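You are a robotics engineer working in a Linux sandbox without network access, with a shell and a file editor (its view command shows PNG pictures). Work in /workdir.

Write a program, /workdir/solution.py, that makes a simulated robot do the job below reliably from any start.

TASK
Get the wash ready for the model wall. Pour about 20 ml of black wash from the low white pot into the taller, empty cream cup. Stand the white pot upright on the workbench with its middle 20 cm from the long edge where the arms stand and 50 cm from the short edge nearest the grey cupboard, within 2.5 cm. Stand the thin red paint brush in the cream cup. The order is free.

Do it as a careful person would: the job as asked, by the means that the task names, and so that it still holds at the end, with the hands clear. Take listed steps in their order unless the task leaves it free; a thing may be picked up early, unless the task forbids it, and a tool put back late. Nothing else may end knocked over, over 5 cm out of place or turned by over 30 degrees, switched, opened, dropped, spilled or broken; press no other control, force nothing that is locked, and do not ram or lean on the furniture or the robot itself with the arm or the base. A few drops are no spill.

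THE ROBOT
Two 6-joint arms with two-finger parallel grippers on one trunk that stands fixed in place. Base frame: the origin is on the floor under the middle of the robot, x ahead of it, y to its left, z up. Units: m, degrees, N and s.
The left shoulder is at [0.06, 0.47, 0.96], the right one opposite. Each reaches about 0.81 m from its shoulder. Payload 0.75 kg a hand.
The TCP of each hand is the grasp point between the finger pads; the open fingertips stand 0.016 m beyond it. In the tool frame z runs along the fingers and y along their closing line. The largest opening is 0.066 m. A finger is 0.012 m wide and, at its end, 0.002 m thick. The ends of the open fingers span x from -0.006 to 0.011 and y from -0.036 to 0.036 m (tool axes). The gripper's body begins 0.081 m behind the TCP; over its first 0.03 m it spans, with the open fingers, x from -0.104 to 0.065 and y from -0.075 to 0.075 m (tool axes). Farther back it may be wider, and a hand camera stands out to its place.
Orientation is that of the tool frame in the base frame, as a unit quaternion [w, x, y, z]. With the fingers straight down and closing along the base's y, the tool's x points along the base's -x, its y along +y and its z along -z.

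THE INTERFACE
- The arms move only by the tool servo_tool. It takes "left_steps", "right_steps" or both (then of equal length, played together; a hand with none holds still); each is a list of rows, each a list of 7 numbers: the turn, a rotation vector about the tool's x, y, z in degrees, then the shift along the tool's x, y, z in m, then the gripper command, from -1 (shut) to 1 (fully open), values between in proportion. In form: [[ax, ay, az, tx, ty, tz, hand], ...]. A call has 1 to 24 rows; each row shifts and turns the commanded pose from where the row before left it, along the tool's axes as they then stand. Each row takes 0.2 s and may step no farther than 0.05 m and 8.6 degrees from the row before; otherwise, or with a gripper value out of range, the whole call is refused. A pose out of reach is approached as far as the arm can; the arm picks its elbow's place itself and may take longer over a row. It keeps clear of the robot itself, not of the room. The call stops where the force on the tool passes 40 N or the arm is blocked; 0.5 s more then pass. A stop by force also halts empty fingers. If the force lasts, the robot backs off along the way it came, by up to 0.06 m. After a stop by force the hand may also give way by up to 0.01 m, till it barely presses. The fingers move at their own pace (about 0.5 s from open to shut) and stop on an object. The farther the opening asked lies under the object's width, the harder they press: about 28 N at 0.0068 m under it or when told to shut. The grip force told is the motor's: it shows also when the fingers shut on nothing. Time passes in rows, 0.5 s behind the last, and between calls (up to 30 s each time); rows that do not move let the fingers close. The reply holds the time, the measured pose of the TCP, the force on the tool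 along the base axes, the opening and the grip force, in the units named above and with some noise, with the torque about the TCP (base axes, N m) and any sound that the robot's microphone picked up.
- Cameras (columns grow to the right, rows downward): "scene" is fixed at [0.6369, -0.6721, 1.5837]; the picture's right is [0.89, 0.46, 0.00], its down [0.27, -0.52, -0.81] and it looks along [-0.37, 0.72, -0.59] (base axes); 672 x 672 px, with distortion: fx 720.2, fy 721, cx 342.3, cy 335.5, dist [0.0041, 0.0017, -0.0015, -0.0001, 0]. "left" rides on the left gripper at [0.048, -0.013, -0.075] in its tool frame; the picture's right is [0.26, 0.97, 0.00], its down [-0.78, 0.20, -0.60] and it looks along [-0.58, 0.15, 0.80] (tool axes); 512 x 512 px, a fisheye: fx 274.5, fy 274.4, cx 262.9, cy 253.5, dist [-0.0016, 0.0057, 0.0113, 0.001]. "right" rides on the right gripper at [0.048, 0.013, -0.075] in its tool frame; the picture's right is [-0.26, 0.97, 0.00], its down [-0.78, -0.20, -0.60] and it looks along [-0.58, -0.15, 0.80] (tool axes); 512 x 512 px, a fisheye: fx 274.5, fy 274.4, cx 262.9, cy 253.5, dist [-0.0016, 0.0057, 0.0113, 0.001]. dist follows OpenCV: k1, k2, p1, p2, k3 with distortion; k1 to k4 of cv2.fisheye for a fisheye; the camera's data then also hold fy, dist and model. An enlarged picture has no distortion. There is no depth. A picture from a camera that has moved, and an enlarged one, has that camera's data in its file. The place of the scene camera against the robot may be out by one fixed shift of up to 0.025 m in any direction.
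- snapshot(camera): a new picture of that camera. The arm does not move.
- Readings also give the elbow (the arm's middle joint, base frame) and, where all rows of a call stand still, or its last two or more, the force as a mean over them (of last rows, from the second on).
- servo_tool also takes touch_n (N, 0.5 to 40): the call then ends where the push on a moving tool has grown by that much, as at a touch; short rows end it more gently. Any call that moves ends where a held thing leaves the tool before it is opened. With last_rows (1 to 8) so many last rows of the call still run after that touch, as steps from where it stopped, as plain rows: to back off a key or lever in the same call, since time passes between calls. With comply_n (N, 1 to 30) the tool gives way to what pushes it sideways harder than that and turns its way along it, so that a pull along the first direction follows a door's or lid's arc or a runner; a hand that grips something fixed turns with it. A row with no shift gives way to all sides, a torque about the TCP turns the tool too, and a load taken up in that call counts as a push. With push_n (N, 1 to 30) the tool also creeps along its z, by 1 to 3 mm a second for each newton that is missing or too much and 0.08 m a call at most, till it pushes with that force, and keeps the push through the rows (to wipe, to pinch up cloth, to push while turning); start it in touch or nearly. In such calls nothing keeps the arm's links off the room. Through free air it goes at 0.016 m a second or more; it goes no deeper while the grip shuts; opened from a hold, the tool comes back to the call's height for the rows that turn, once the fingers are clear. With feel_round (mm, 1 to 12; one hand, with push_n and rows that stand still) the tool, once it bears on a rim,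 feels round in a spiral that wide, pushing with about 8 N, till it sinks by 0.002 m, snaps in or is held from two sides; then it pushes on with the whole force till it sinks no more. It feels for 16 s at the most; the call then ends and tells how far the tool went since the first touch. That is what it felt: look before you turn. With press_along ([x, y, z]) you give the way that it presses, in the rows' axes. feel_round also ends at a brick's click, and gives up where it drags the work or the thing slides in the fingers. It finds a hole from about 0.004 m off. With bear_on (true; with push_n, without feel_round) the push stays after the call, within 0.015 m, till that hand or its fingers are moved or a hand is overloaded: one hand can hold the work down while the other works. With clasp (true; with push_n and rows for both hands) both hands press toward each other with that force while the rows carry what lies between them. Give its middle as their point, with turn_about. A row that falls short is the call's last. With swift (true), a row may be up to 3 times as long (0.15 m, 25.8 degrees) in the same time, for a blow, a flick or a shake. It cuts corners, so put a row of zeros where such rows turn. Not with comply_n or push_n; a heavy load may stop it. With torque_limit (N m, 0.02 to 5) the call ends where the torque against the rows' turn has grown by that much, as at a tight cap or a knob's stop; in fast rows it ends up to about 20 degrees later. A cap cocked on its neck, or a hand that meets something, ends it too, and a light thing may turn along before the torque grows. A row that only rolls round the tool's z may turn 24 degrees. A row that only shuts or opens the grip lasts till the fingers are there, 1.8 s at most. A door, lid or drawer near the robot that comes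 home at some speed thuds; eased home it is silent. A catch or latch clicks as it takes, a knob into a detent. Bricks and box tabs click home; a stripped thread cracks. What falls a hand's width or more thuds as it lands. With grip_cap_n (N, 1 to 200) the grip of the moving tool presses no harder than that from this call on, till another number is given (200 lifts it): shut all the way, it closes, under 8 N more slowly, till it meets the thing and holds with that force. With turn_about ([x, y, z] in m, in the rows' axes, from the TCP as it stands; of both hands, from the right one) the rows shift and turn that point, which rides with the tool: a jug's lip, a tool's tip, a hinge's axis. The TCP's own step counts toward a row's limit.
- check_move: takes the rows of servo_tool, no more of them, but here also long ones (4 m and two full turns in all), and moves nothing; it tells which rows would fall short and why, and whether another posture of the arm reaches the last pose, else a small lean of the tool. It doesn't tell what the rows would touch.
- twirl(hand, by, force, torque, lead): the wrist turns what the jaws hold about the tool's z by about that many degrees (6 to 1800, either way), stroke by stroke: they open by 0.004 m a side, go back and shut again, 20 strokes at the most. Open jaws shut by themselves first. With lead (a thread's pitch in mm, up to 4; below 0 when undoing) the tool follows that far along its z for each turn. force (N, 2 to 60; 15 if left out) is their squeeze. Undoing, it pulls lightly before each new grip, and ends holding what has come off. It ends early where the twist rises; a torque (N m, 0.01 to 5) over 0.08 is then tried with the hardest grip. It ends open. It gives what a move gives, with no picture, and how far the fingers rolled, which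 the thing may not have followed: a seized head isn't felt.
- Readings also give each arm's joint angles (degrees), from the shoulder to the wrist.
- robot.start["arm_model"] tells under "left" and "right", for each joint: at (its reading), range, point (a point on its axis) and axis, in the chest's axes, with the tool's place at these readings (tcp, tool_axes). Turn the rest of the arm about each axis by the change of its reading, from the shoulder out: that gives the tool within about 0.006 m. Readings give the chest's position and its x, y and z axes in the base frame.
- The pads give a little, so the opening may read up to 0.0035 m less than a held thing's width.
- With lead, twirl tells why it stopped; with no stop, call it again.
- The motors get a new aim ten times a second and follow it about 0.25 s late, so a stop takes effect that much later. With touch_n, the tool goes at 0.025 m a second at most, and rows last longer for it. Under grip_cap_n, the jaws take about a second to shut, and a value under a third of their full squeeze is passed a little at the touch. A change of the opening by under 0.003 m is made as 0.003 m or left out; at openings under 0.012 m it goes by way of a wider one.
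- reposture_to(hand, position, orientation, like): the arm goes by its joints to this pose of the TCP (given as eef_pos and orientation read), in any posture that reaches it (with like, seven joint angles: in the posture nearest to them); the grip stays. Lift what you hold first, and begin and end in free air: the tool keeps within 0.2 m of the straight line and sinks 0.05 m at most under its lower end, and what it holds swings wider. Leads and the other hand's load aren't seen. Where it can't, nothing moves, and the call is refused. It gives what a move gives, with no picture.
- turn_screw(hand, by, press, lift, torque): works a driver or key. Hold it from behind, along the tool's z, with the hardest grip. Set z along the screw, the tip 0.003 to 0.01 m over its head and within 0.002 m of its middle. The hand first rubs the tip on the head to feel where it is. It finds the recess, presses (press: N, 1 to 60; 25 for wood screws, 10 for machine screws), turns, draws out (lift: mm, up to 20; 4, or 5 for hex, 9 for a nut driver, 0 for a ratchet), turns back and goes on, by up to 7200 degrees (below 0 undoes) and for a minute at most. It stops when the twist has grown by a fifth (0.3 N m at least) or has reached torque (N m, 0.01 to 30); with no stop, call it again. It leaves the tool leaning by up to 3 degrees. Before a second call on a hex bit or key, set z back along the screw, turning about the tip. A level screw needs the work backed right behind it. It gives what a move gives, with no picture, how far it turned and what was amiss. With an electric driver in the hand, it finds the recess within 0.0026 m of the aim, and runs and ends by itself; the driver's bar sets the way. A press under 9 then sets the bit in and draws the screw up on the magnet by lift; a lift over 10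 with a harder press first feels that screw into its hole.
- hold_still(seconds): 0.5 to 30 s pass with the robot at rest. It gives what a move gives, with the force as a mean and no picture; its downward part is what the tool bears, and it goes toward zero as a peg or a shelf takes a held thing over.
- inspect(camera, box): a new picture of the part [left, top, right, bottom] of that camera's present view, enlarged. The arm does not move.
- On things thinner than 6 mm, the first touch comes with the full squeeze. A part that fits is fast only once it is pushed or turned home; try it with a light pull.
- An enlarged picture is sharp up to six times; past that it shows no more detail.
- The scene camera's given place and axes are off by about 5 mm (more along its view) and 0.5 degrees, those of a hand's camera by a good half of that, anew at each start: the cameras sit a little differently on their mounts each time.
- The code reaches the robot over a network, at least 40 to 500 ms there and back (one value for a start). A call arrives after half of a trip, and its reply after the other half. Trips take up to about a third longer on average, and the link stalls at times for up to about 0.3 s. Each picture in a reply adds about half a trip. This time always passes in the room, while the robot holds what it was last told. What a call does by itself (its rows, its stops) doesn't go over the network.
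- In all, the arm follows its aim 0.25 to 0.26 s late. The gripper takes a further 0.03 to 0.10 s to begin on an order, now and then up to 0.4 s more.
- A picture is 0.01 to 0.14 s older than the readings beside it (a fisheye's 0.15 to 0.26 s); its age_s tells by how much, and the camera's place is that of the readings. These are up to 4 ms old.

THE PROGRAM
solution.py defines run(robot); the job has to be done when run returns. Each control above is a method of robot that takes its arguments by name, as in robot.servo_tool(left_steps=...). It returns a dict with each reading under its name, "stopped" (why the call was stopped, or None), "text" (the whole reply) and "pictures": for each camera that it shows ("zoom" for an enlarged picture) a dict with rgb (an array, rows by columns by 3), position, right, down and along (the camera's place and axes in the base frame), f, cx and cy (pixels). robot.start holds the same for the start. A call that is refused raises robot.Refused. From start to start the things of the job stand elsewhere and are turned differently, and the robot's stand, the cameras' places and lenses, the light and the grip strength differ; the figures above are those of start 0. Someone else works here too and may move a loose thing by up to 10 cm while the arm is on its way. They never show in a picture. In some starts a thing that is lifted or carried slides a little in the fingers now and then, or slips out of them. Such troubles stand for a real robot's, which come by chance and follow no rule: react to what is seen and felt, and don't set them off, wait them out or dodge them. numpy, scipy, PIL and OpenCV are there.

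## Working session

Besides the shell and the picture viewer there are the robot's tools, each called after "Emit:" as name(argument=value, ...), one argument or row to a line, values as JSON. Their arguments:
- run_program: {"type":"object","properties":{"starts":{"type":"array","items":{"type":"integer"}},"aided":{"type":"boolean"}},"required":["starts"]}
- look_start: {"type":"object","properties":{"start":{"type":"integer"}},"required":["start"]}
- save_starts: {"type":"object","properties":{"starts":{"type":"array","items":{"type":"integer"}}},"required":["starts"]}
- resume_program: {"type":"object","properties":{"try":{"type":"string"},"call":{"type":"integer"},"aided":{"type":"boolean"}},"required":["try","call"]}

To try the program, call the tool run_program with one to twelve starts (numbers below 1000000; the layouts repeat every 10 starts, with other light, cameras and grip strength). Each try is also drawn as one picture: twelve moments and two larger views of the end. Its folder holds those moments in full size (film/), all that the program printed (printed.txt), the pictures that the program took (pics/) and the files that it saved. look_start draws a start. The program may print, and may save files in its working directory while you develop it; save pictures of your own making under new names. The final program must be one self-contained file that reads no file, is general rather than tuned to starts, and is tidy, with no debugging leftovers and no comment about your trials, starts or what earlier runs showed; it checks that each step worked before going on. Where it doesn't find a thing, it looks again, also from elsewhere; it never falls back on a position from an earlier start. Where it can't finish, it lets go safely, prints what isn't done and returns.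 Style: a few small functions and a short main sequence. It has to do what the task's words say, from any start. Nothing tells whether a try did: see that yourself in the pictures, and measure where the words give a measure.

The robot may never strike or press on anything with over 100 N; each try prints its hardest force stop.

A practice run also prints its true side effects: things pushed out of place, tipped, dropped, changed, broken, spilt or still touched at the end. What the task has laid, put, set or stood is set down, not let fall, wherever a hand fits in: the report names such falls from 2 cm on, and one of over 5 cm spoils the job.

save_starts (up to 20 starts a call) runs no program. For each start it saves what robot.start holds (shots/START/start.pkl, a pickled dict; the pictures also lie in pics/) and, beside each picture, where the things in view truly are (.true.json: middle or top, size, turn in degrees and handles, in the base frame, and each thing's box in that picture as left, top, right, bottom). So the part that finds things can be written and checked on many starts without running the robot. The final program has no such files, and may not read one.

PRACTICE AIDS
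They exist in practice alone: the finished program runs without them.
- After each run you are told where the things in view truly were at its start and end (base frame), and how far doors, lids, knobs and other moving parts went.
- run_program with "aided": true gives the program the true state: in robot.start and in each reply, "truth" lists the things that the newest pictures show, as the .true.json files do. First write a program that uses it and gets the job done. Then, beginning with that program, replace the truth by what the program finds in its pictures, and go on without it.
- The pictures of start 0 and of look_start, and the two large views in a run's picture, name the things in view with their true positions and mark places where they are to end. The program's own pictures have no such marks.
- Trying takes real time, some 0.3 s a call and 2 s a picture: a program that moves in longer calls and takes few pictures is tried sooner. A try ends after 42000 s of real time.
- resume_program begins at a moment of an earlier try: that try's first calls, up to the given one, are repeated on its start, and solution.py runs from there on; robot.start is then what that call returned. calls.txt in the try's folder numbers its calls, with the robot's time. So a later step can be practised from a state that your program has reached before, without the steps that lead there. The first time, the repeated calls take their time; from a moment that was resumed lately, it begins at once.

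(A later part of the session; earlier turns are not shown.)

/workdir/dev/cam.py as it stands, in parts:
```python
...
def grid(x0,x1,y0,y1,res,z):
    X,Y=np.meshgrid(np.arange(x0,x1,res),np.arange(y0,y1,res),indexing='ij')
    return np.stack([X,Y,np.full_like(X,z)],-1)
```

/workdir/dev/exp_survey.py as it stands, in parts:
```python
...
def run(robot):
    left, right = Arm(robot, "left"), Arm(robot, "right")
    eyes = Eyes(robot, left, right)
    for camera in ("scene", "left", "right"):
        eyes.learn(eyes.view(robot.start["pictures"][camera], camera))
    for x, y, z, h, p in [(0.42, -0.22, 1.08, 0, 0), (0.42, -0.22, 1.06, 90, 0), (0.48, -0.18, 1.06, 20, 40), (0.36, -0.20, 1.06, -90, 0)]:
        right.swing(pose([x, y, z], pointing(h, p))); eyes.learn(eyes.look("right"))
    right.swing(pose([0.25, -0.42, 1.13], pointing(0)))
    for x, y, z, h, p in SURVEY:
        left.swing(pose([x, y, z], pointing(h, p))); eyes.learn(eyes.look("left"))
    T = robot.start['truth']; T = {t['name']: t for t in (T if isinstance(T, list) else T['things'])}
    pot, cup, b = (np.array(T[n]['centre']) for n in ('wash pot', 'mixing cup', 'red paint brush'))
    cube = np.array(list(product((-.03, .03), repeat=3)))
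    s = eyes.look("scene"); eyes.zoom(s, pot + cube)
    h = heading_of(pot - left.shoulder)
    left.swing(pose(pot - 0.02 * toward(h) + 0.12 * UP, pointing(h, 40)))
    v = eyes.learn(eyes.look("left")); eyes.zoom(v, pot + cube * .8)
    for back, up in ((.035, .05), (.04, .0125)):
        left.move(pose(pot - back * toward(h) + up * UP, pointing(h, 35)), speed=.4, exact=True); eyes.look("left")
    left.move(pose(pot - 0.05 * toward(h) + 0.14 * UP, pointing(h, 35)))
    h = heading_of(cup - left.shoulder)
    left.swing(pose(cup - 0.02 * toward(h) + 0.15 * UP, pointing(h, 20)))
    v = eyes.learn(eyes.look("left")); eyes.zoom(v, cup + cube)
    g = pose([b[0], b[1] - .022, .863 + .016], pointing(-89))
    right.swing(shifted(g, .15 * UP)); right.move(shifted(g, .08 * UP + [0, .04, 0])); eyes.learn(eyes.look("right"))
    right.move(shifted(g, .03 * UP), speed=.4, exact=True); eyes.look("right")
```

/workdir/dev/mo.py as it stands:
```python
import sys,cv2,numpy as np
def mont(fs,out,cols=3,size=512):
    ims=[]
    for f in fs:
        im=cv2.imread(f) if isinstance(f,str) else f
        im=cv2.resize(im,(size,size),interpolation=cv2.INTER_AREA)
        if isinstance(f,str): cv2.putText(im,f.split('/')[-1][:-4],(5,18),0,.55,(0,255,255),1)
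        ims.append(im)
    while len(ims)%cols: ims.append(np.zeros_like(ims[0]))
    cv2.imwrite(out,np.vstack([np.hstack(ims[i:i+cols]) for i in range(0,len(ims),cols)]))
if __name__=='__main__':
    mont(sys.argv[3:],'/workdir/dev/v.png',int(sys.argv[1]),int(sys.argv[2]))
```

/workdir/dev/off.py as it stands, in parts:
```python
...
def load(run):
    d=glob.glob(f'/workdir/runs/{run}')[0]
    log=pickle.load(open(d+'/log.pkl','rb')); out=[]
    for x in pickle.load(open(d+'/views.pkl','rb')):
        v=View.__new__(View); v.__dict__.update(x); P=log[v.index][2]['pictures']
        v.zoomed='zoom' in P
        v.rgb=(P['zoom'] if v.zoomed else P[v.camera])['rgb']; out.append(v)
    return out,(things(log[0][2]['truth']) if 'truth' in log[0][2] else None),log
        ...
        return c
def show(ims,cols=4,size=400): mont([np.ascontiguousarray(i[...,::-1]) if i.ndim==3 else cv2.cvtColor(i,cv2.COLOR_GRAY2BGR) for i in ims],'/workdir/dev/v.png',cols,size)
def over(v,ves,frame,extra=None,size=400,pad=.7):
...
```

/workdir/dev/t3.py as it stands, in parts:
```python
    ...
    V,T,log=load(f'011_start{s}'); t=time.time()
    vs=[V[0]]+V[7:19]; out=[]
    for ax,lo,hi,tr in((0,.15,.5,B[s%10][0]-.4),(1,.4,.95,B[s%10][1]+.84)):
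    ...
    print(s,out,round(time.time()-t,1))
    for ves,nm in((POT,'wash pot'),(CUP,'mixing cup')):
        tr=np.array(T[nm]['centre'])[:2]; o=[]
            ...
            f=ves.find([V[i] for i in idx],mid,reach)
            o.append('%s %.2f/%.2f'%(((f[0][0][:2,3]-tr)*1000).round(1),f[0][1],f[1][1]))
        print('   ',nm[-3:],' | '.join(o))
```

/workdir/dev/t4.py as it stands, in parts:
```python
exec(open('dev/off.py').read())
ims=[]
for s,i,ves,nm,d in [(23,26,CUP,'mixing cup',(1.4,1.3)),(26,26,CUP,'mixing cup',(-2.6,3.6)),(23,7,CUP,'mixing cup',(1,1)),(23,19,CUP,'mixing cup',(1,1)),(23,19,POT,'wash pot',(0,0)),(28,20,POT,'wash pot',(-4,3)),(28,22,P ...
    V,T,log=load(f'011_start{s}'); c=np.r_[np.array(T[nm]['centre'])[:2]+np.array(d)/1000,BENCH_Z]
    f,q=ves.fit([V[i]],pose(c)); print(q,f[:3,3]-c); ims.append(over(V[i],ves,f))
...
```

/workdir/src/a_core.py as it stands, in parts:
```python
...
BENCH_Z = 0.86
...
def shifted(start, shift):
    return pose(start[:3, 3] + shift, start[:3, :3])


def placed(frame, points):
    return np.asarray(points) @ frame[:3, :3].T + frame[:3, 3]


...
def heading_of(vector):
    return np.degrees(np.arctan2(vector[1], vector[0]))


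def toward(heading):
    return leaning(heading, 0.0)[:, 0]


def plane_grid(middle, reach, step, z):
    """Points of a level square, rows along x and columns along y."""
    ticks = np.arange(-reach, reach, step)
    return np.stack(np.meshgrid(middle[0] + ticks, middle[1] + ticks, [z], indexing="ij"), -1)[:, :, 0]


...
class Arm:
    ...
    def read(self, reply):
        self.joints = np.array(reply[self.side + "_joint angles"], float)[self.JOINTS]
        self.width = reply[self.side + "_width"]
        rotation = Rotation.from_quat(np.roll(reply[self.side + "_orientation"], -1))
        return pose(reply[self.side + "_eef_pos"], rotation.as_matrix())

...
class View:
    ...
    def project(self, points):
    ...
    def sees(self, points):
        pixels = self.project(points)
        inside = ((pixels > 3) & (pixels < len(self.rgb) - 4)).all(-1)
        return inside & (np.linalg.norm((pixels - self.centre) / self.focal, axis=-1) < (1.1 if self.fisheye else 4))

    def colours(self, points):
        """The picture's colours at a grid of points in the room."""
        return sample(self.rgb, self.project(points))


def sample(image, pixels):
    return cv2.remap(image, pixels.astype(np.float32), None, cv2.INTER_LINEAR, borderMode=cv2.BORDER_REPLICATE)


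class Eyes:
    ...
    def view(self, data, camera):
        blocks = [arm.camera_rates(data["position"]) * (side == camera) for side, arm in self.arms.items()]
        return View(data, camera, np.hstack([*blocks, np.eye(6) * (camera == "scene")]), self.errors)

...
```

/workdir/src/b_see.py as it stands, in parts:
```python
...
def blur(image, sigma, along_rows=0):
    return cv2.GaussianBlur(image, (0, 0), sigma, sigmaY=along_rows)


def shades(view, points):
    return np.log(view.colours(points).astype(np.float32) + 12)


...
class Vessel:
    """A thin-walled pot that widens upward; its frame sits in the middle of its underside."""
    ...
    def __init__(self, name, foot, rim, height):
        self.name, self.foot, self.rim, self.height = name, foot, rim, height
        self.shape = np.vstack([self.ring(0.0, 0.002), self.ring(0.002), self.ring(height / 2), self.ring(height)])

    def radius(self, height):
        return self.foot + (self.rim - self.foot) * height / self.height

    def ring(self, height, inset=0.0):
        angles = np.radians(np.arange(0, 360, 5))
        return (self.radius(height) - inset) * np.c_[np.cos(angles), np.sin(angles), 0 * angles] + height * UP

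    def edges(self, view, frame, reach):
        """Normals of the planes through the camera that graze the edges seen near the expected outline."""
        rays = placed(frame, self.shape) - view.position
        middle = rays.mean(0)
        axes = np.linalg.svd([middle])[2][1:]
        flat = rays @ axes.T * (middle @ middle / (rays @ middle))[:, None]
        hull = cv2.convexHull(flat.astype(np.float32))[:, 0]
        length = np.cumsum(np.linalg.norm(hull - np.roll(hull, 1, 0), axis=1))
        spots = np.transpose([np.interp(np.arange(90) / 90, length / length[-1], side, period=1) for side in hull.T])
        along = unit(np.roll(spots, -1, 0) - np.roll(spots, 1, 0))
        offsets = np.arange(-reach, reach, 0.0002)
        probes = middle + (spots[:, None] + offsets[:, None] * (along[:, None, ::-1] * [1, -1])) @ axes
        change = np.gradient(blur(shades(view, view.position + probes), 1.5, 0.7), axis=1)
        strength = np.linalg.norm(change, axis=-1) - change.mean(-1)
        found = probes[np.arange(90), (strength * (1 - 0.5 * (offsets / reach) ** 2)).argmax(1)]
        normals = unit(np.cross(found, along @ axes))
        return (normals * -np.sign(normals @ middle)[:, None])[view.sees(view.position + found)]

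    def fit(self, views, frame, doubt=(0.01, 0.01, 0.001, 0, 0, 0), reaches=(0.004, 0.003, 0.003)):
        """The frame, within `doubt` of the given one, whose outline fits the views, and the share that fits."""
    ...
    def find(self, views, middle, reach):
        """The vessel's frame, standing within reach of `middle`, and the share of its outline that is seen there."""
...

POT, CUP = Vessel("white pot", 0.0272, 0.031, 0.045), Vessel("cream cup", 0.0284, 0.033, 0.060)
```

```bash
cd /workdir && python3 - <<'E'
s=open('src/b_see.py').read()
s=s.replace('''        change = np.gradient(blur(shades(view, view.position + probes), 1.5, 0.7), axis=1)
''','''        change = np.gradient(blur(view.colours(view.position + probes), 1.5, 0.7), axis=1)
''').replace("np.log(view.colours(points).astype(np.float32) + 12)","np.log(view.colours(points) + 12)")
open('src/b_see.py','w').write(s)
s=open('src/a_core.py').read()
s=s.replace('''        return sample(self.rgb, self.project(points))


def sample(image, pixels):
    return cv2.remap(image, pixels.astype(np.float32), None, cv2.INTER_LINEAR, borderMode=cv2.BORDER_REPLICATE)
''','''        pixels = self.project(points).astype(np.float32)
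        return cv2.remap(self.rgb, pixels, None, cv2.INTER_CUBIC, borderMode=cv2.BORDER_REPLICATE).astype(np.float32)
''')
open('src/a_core.py','w').write(s)
E
sed -i 's/^def show(ims,cols=4,size=400): mont(\[np.ascontiguousarray(i\[...,::-1\])/def show(ims,cols=4,size=400): mont([np.ascontiguousarray(i[...,::-1]).astype(np.uint8)/' dev/off.py
cat > dev/t5.py <<'E'
exec(open('dev/off.py').read())
D={s:load(f'011_start{s}')[:2] for s in (20,21,22,23,25,26,27,29)}
for nm,ids,d0 in (('wash pot',(20,22,23,24),[.0272,.031,.045]),('mixing cup',(26,),[.0295,.034,.06])):
    ves=Vessel('',*d0); obs=[]
    for s,(V,T) in D.items():
        for i in ids:
            f,q=ves.find([V[i]],np.array(T[nm]['centre']),.01)[0]; f,q=ves.fit([V[i]],f,(.01,.01,.003,0,0,0))
            if q>.6: obs.append((V[i],f,ves.edges(V[i],f,.0015),q))
    def res(p):
        w=Vessel('',p[0]/1000,p[1]/1000,d0[2]); out=[]
        for k,(v,f,n,q) in enumerate(obs):
            d=p[2+3*k:5+3*k]/1000
            out+=[((placed(shifted(f,d),w.shape)-v.position)@n.T).max(0)/.0002,[(f[2,3]+d[2]-BENCH_Z)/.002]]
        return np.concatenate(out)
    r=least_squares(res,np.r_[d0[0]*1000,d0[1]*1000,np.zeros(3*len(obs))],loss='soft_l1')
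    print(nm,len(obs),r.x[:2],np.round([o[3] for o in obs],2),np.round([(o[1][2,3]-BENCH_Z)*1000+z for o,z in zip(obs,r.x[4::3])],1))
E
python3 dev/t5.py
```

```text
wash pot 27 [27.0775 31.0885] [0.98 1.   1.   0.98 0.92 1.   0.99 1.   0.97 1.   0.98 1.   1.   0.94 1.   1.   1.   0.98 0.91 0.99 0.96 1.   1.   0.96 1.   0.98 0.92] [17.6  3.6  1.9  0.7  2.4  0.7 -0.2 16.8  1.8 -0.3 -0.9  2.8 -0.9  0.7 14.7  3.3  1.   0.3  4.9  5.1  1.4  3.4  1.6  0.3  2.7  1.3 -0. ]
mixing cup 8 [29.4263 33.6833] [0.99 1.   1.   1.   0.98 1.   1.   0.99] [3.2 1.5 1.6 3.4 0.7 5.8 2.3 3.6]
```

```bash
cd /workdir && python3 - <<'E'
s=open('dev/t5.py').read()
s=s.replace("w=Vessel('',p[0]/1000,p[1]/1000,d0[2]); out=[]","w=Vessel('',p[0]/1000,p[1]/1000,d0[2]); out=[]; w.shape=np.vstack([w.ring(p[-1]/1000),w.ring(d0[2])])").replace("np.zeros(3*len(obs))]","np.zeros(3*len(obs)+1)]").replace("r.x[:2],np.round([o[3] for o in obs],2),","r.x[:2],r.x[-1],r.cost,")
open('dev/t5.py','w').write(s)
E
python3 dev/t5.py
```

```text
wash pot 27 [27.6415 31.7023] 0.9784302674782562 362.69532045378963 [ 3.3  1.2  0.7  0.2 -0.2 -0.5 -0.7  1.6 -0.8 -1.4 -1.4  0.3 -2.1  0.1 -0.3  0.7 -0.2 -0.5  2.4  4.   1.   0.8  0.4 -0.3  0.4  0.1 -0.5]
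mixing cup 8 [29.7805 34.0508] 1.1233825706628746 107.3095560292954 [ 1.3 -0.4 -0.3  1.4 -1.2  3.8  0.4  1.7]
```

```bash
cd /workdir && python3 - <<'E'
s=open('src/b_see.py').read()
s=s.replace('np.vstack([self.ring(0.0, 0.002), self.ring(0.002), self.ring(height / 2), self.ring(height)])','np.vstack([self.ring(0.001), self.ring(height)])')
s=s.replace('0.0272, 0.031, 0.045','0.0276, 0.0317, 0.045').replace('0.0284, 0.033, 0.060','0.0298, 0.034, 0.060')
open('src/b_see.py','w').write(s)
s=open('dev/t3.py').read()
a=s.index("    vs=[V[0]]"); b=s.index("    for ves,nm")
open('dev/t3b.py','w').write(s[:a]+s[b:].replace("print('   '","print(s").replace("round(1)","round().astype(int)"))
E
python3 dev/t3b.py
```

```text
20 pot [-7  5] 0.61/0.32 | [-3  1] 1.00/0.51 | [-8  5] 0.96/0.51 | [-8  6] 1.00/0.47 | [-7  7] 1.00/0.28 | [-8  7] 1.00/0.50 | [-8  6] 0.99/0.46
20 cup [-7  5] 0.79/0.30 | [-3  0] 1.00/0.40 | [-7  5] 1.00/0.42 | [-7  5] 0.98/0.49 | [-7  4] 1.00/0.41
21 pot [ 2 -2] 0.81/0.32 | [-2 -9] 1.00/0.42 | [ 0 -3] 0.94/0.50 | [ 1 -2] 0.82/0.51 | [ 1 -2] 0.92/0.19 | [ 0 -1] 1.00/0.46 | [-1 -1] 0.99/0.47
21 cup [ 2 -1] 0.83/0.34 | [-1 -8] 1.00/0.43 | [ 2 -1] 1.00/0.42 | [ 2 -1] 0.98/0.42 | [3 0] 1.00/0.52
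22 pot [-3  2] 0.72/0.30 | [ 2 -6] 1.00/0.48 | [-5  2] 0.84/0.49 | [-4  4] 0.84/0.39 | [-4  5] 0.97/0.20 | [-5  4] 1.00/0.48 | [-5  5] 0.98/0.38
22 cup [-3  3] 0.79/0.38 | [ 3 -5] 1.00/0.48 | [-3  3] 1.00/0.43 | [-4  4] 1.00/0.44 | [-2  4] 1.00/0.48
23 pot [ 2 -1] 0.62/0.38 | [-1 -7] 0.90/0.48 | [ 0 -2] 0.77/0.41 | [ 1 -2] 1.00/0.39 | [ 0 -2] 1.00/0.38 | [-2 -2] 0.98/0.41 | [-1 -2] 0.97/0.48
23 cup [3 0] 0.68/0.32 | [ 0 -8] 1.00/0.41 | [3 0] 0.56/0.41 | [2 1] 0.97/0.46 | [3 0] 1.00/0.47
25 pot [-2 -2] 0.74/0.31 | [-3 -6] 1.00/0.48 | [-2 -2] 1.00/0.42 | [-2 -2] 1.00/0.54 | [-2 -2] 1.00/0.39 | [-3 -2] 1.00/0.47 | [-3 -2] 0.96/0.40
25 cup [-2 -1] 0.66/0.29 | [-3 -5] 1.00/0.46 | [-1 -1] 0.53/0.42 | [-2 -1] 0.97/0.48 | [-1 -1] 0.98/0.39
26 pot [-1  2] 0.45/0.36 | [-4  3] 0.67/0.50 | [-3  1] 0.62/0.42 | [-2  0] 0.87/0.43 | [-5  3] 0.91/0.31 | [-5  0] 1.00/0.47 | [-6  3] 0.97/0.39
26 cup [-3  2] 0.57/0.36 | [-5  1] 1.00/0.36 | [-3  2] 1.00/0.41 | [-4  2] 0.98/0.51 | [-1  3] 1.00/0.38
27 pot [4 1] 0.67/0.42 | [ 3 -2] 1.00/0.43 | [2 1] 0.88/0.48 | [3 2] 1.00/0.43 | [2 2] 1.00/0.47 | [2 2] 0.99/0.43 | [1 2] 0.96/0.47
27 cup [4 2] 0.76/0.36 | [ 3 -1] 1.00/0.48 | [4 2] 0.87/0.47 | [3 2] 1.00/0.41 | [5 2] 1.00/0.40
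28 pot [-3  1] 0.65/0.35 | [-2  1] 0.58/0.44 | [-5  1] 0.56/0.38 | [-2 -3] 0.82/0.52 | [-5  5] 0.53/0.28 | [-6  6] 1.00/0.52 | [2 5] 0.80/0.67
28 cup [-5  1] 0.64/0.32 | [-4  1] 0.99/0.36 | [-5  2] 1.00/0.41 | [-6  2] 1.00/0.42 | [-3  2] 1.00/0.40
29 pot [-2  2] 0.72/0.29 | [-3  7] 0.72/0.39 | [-2  3] 0.77/0.50 | [-2  2] 1.00/0.46 | [-3  1] 1.00/0.39 | [-3  0] 0.99/0.42 | [-4  0] 0.94/0.39
29 cup [-1  1] 0.78/0.39 | [-2  6] 0.96/0.50 | [-1  1] 1.00/0.47 | [-1  1] 0.99/0.50 | [-1  0] 0.99/0.44
```

```bash
cd /workdir && python3 - <<'E'
s=open('src/b_see.py').read()
a=s.index("\n\nPOT, CUP =")
s=s[:a]+'''
    def content(self, view, frame):
        """Millilitres in the standing vessel, from the height at which its far wall turns dark."""
        heights = np.arange(0.0, self.height - 0.004, 0.0001)
        wall = np.array([self.ring(height, self.WALL) for height in heights])
        eye = placed(np.linalg.inv(frame), view.position)
        way_out = wall + (eye - wall) * (self.height - wall[..., 2:]) / (eye[2] - wall[..., 2:])
        seen = np.linalg.norm(way_out[..., :2], axis=-1) < self.rim - self.WALL - 0.001
        light = blur(view.colours(placed(frame, wall)).mean(-1), 0.5, 2.0)
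        rise = np.sqrt(np.gradient(light, axis=0).clip(0)) * seen
        edge = np.argmax(rise.sum(1) / (seen.sum(1) + 4))
        return self.volume(heights[edge]), heights[edge], np.median((light[edge - 12] / light[edge + 12])[seen[edge]])

    def volume(self, level, tilt=0.0):
        """Millilitres under a surface that meets the lower side of the tilted wall at `level`."""
        heights = np.linspace(self.FLOOR, level, 200)
        radii = self.radius(heights) - self.WALL
        dry = np.clip((radii[-1] - (level - heights) / np.tan(np.radians(tilt + 1e-6))) / radii, -1, 1)
        return 1e6 * (level - self.FLOOR) * np.mean(radii ** 2 * (np.arccos(dry) - dry * np.sqrt(1 - dry ** 2)))

    def tilt_for(self, kept):
        """The tilt at which the vessel just keeps so many millilitres."""
        return brentq(lambda tilt: self.volume(self.height, tilt) - max(kept, 0.5), 0.0, 89.0)
'''+s[a:]+'''

# ---------------------------------------------------------------- the brush

Brush = namedtuple("Brush", "tip along")  # `along` points from the bristles to the handle's end
BRUSH_HEAD, BRUSH_LENGTH, BRUSH_Z = 0.048, 0.18, BENCH_Z + 0.007


def redness(view, points):
    red, green, blue = np.moveaxis(shades(view, points), -1, 0)
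    return (red - np.maximum(green, blue) - 0.7 * np.abs(green - blue)) * view.sees(points)


def find_brush(view, grid):
    """The brush whose thin red handle lies in the plane of a millimetre grid; None if none is seen."""
    red = cv2.morphologyEx((redness(view, grid) > 0.4).astype(np.uint8), cv2.MORPH_CLOSE, np.ones((5, 5)))
    count, labels, stats, _ = cv2.connectedComponentsWithStats(red)
    for label in np.flatnonzero((stats[:, 4] > 200) & (stats[:, 4] < 1800)):
        points = grid[labels == label]
        middle = points.mean(0)
        _, spread, axes = np.linalg.svd(points - middle, full_matrices=False)
        along = axes[0] * np.sign(np.sum(((points - middle) @ axes[0]) ** 3))
        places = (points - middle) @ along
        if 0.09 < np.ptp(places) < 0.15 and spread[1] < 0.1 * spread[0]:
            return Brush(middle + (places.min() - BRUSH_HEAD) * along, along), np.ptp(places), np.mean(places**3)/places.std()**3, len(points)
    return None
'''
open('src/b_see.py','w').write(s)
E
cat > dev/t6.py <<'E'
exec(open('dev/off.py').read())
ims=[]
for s in (20,21,22,23,25,26,27,28,29):
    V,T,log=load(f'011_start{s}'); o=[]
    for ves,nm,ids in((POT,'wash pot',(20,21,22,23)),(CUP,'mixing cup',(26,))):
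        for i in ids:
            f,q=ves.find([V[i]],np.array(T[nm]['centre']),.01)[0]; f,q=ves.fit([V[i]],f,(.01,.01,.01,0,0,0))
            ml,h,r=ves.content(V[i],f); o.append('%.1fml %.1f r%.2f'%(ml,h*1000,r))
    print(s,' | '.join(o)); o=[]
    b=np.array(T['red paint brush']['centre']); tip=b+.09*toward(91)
    g=plane_grid(b,.2,.001,BRUSH_Z)
    for i in (0,3,6,27,28):
        r=find_brush(V[i],g)
        o.append('None' if r is None else '%s %.0f L%.0f sk%.2f n%d'%(((r[0].tip-tip)[:2]*1000).round(),heading_of(r[0].along),r[1]*1000,r[2],r[3]))
    print('    ',' | '.join(o))
    ims.append(np.vstack([x[180:222,74:326] for i in (0,27,28) for x in (V[i].colours(g),np.repeat(np.clip(redness(V[i],g)*255,0,255)[...,None],3,2))]))
show(ims,5,320)
E
python3 dev/t6.py
```

```text
Traceback (most recent call last):
  File "/workdir/dev/t6.py", line 8, in <module>
    ml,h,r=ves.content(V[i],f); o.append('%.1fml %.1f r%.2f'%(ml,h*1000,r))
           ~~~~~~~~~~~^^^^^^^^
  File "/workdir/src/b_see.py", line 105, in content
    return self.volume(heights[edge]), heights[edge], np.median((light[edge - 12] / light[edge + 12])[seen[edge]])
                                                                                    ~~~~~^^^^^^^^^^^
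IndexError: index 566 is out of bounds for axis 0 with size 560
```

View /workdir/dev/v.png

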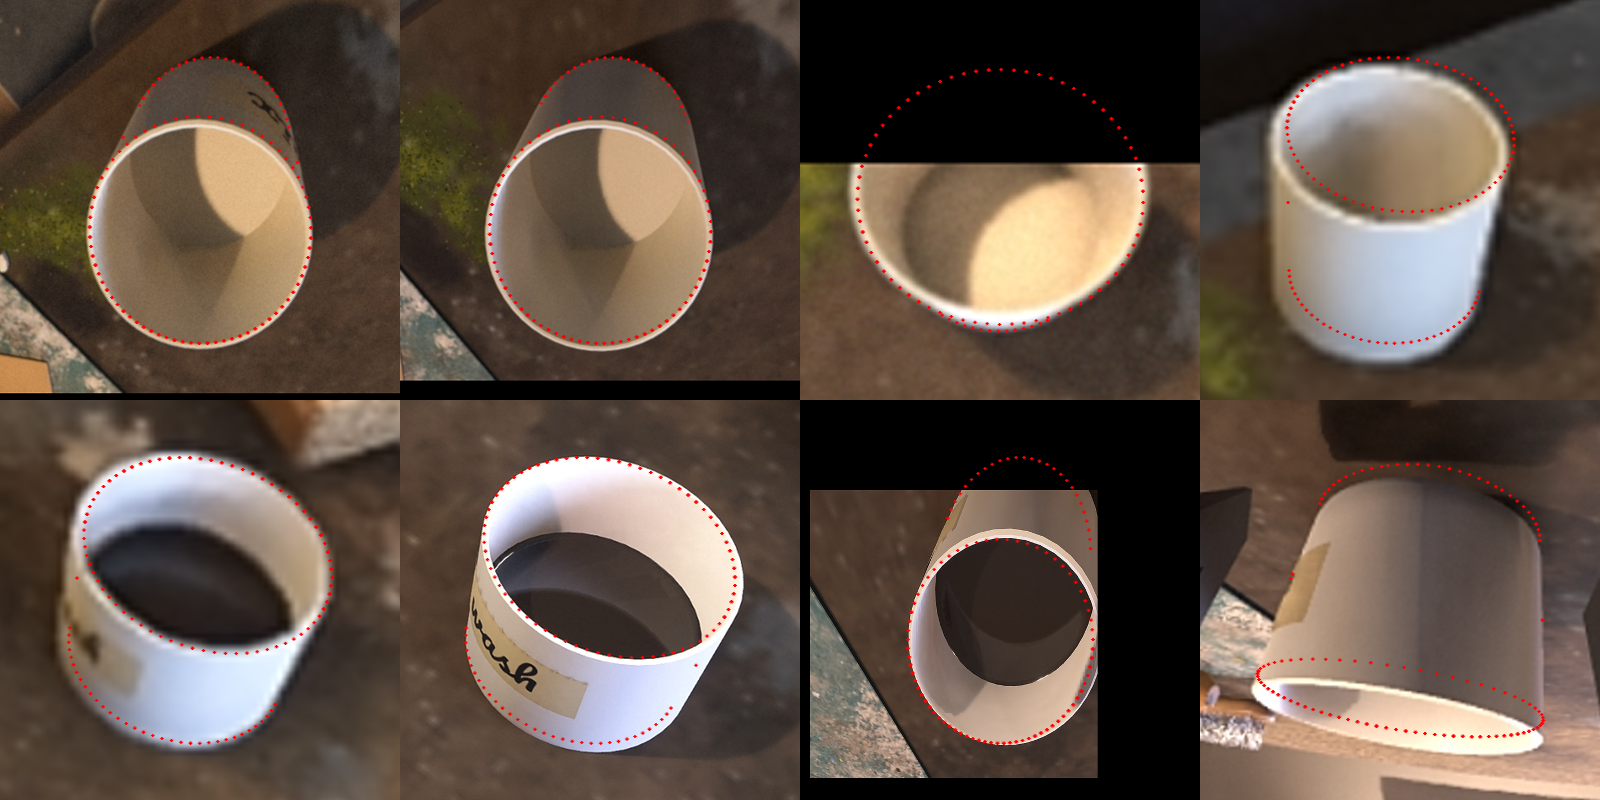

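```bash
cd /workdir && python3 - <<'E'
s=open('src/b_see.py').read()
s=s.replace("edge = np.argmax(rise.sum(1) / (seen.sum(1) + 4))","edge = 12 + np.argmax((rise.sum(1) / (seen.sum(1) + 4))[12:-12])")
open('src/b_see.py','w').write(s)
E
python3 dev/t6.py
```

```text
20 40.4ml 19.6 r0.36 | 37.9ml 18.6 r0.40 | 39.6ml 19.3 r0.30 | 39.6ml 19.3 r0.29 | 0.0ml 2.0 r1.00
     [-4. -4.] -88 L121 sk0.17 n1260 | [-5. -2.] -88 L124 sk0.17 n993 | [-5. -3.] -88 L122 sk0.17 n978 | [-5. -4.] -88 L120 sk0.22 n957 | [-5. -3.] -88 L122 sk0.22 n942
21 45.0ml 21.5 r0.28 | 43.0ml 20.7 r0.30 | 44.0ml 21.1 r0.27 | 43.8ml 21.0 r0.24 | 0.5ml 2.2 r1.00
     [ 1. -7.] -89 L128 sk0.28 n1027 | [ 0. -8.] -89 L125 sk0.20 n1002 | [ 1. -9.] -89 L123 sk0.17 n1037 | [  1. -10.] -89 L121 sk0.16 n955 | [  0. -10.] -89 L121 sk0.19 n910
22 40.6ml 19.7 r0.28 | 38.7ml 18.9 r0.32 | 39.6ml 19.3 r0.25 | 39.6ml 19.3 r0.24 | 0.3ml 2.1 r0.97
     [-4. -5.] -87 L122 sk0.19 n1291 | [-4. -4.] -89 L124 sk0.18 n994 | [-3. -5.] -89 L123 sk0.16 n885 | [-3. -6.] -89 L120 sk0.22 n945 | [-2. -7.] -89 L121 sk0.18 n928
23 44.0ml 21.1 r0.27 | 41.3ml 20.0 r0.40 | 42.8ml 20.6 r0.27 | 43.0ml 20.7 r0.35 | 137.4ml 50.4 r1.00
     [ 0. -7.] -88 L124 sk0.20 n1303 | [ 3. -8.] -89 L123 sk0.17 n959 | [ 2. -8.] -89 L122 sk0.20 n994 | [ 1. -9.] -89 L120 sk0.22 n915 | None
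25 36.2ml 17.9 r0.28 | 34.3ml 17.1 r0.37 | 35.8ml 17.7 r0.28 | 35.5ml 17.6 r0.27 | -0.0ml 1.3 r0.96
     [-2. -8.] -88 L121 sk0.19 n1102 | [-2. -7.] -89 L122 sk0.15 n1003 | [-2. -9.] -89 L119 sk0.20 n1022 | [-3. -8.] -89 L120 sk0.17 n926 | [-2. -9.] -89 L120 sk0.27 n922
26 44.8ml 21.4 r0.28 | 42.3ml 20.4 r0.35 | 43.3ml 20.8 r0.26 | 43.3ml 20.8 r0.29 | 139.4ml 51.0 r0.99
     [-4. -7.] -88 L129 sk0.23 n1223 | [-4. -9.] -89 L125 sk0.17 n1026 | [ -4. -11.] -89 L122 sk0.23 n1045 | [ -4. -11.] -89 L121 sk0.18 n979 | [ -4. -11.] -89 L125 sk0.22 n973
27 41.8ml 20.2 r0.26 | 40.1ml 19.5 r0.33 | 41.1ml 19.9 r0.28 | 40.8ml 19.8 r0.29 | 0.3ml 2.1 r0.97
     [ 3. -5.] -89 L125 sk0.32 n1085 | [ 5. -7.] -90 L123 sk0.06 n917 | [ 3. -7.] -89 L122 sk0.15 n1022 | [ 2. -7.] -89 L121 sk0.20 n930 | None
28 37.5ml 18.4 r0.28 | 36.0ml 17.8 r0.31 | 37.0ml 18.2 r0.29 | 36.2ml 17.9 r0.24 | -0.0ml 1.5 r1.01
     [ -7. -10.] -88 L126 sk0.18 n1201 | [ -6. -10.] -89 L125 sk0.16 n1043 | [ -6. -11.] -89 L124 sk0.25 n1034 | [ -6. -12.] -89 L122 sk0.22 n949 | [ 21. -75.] -95 L125 sk0.20 n984
29 39.6ml 19.3 r0.29 | 39.6ml 19.3 r0.28 | 40.4ml 19.6 r0.28 | 40.1ml 19.5 r0.23 | 1.0ml 2.4 r0.95
     [ 0. -7.] -88 L119 sk0.17 n1272 | [ 1. -8.] -89 L121 sk0.24 n975 | [ 0. -7.] -89 L121 sk0.20 n961 | [ 0. -8.] -88 L120 sk0.22 n902 | [ 1. -8.] -88 L120 sk0.20 n940
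```

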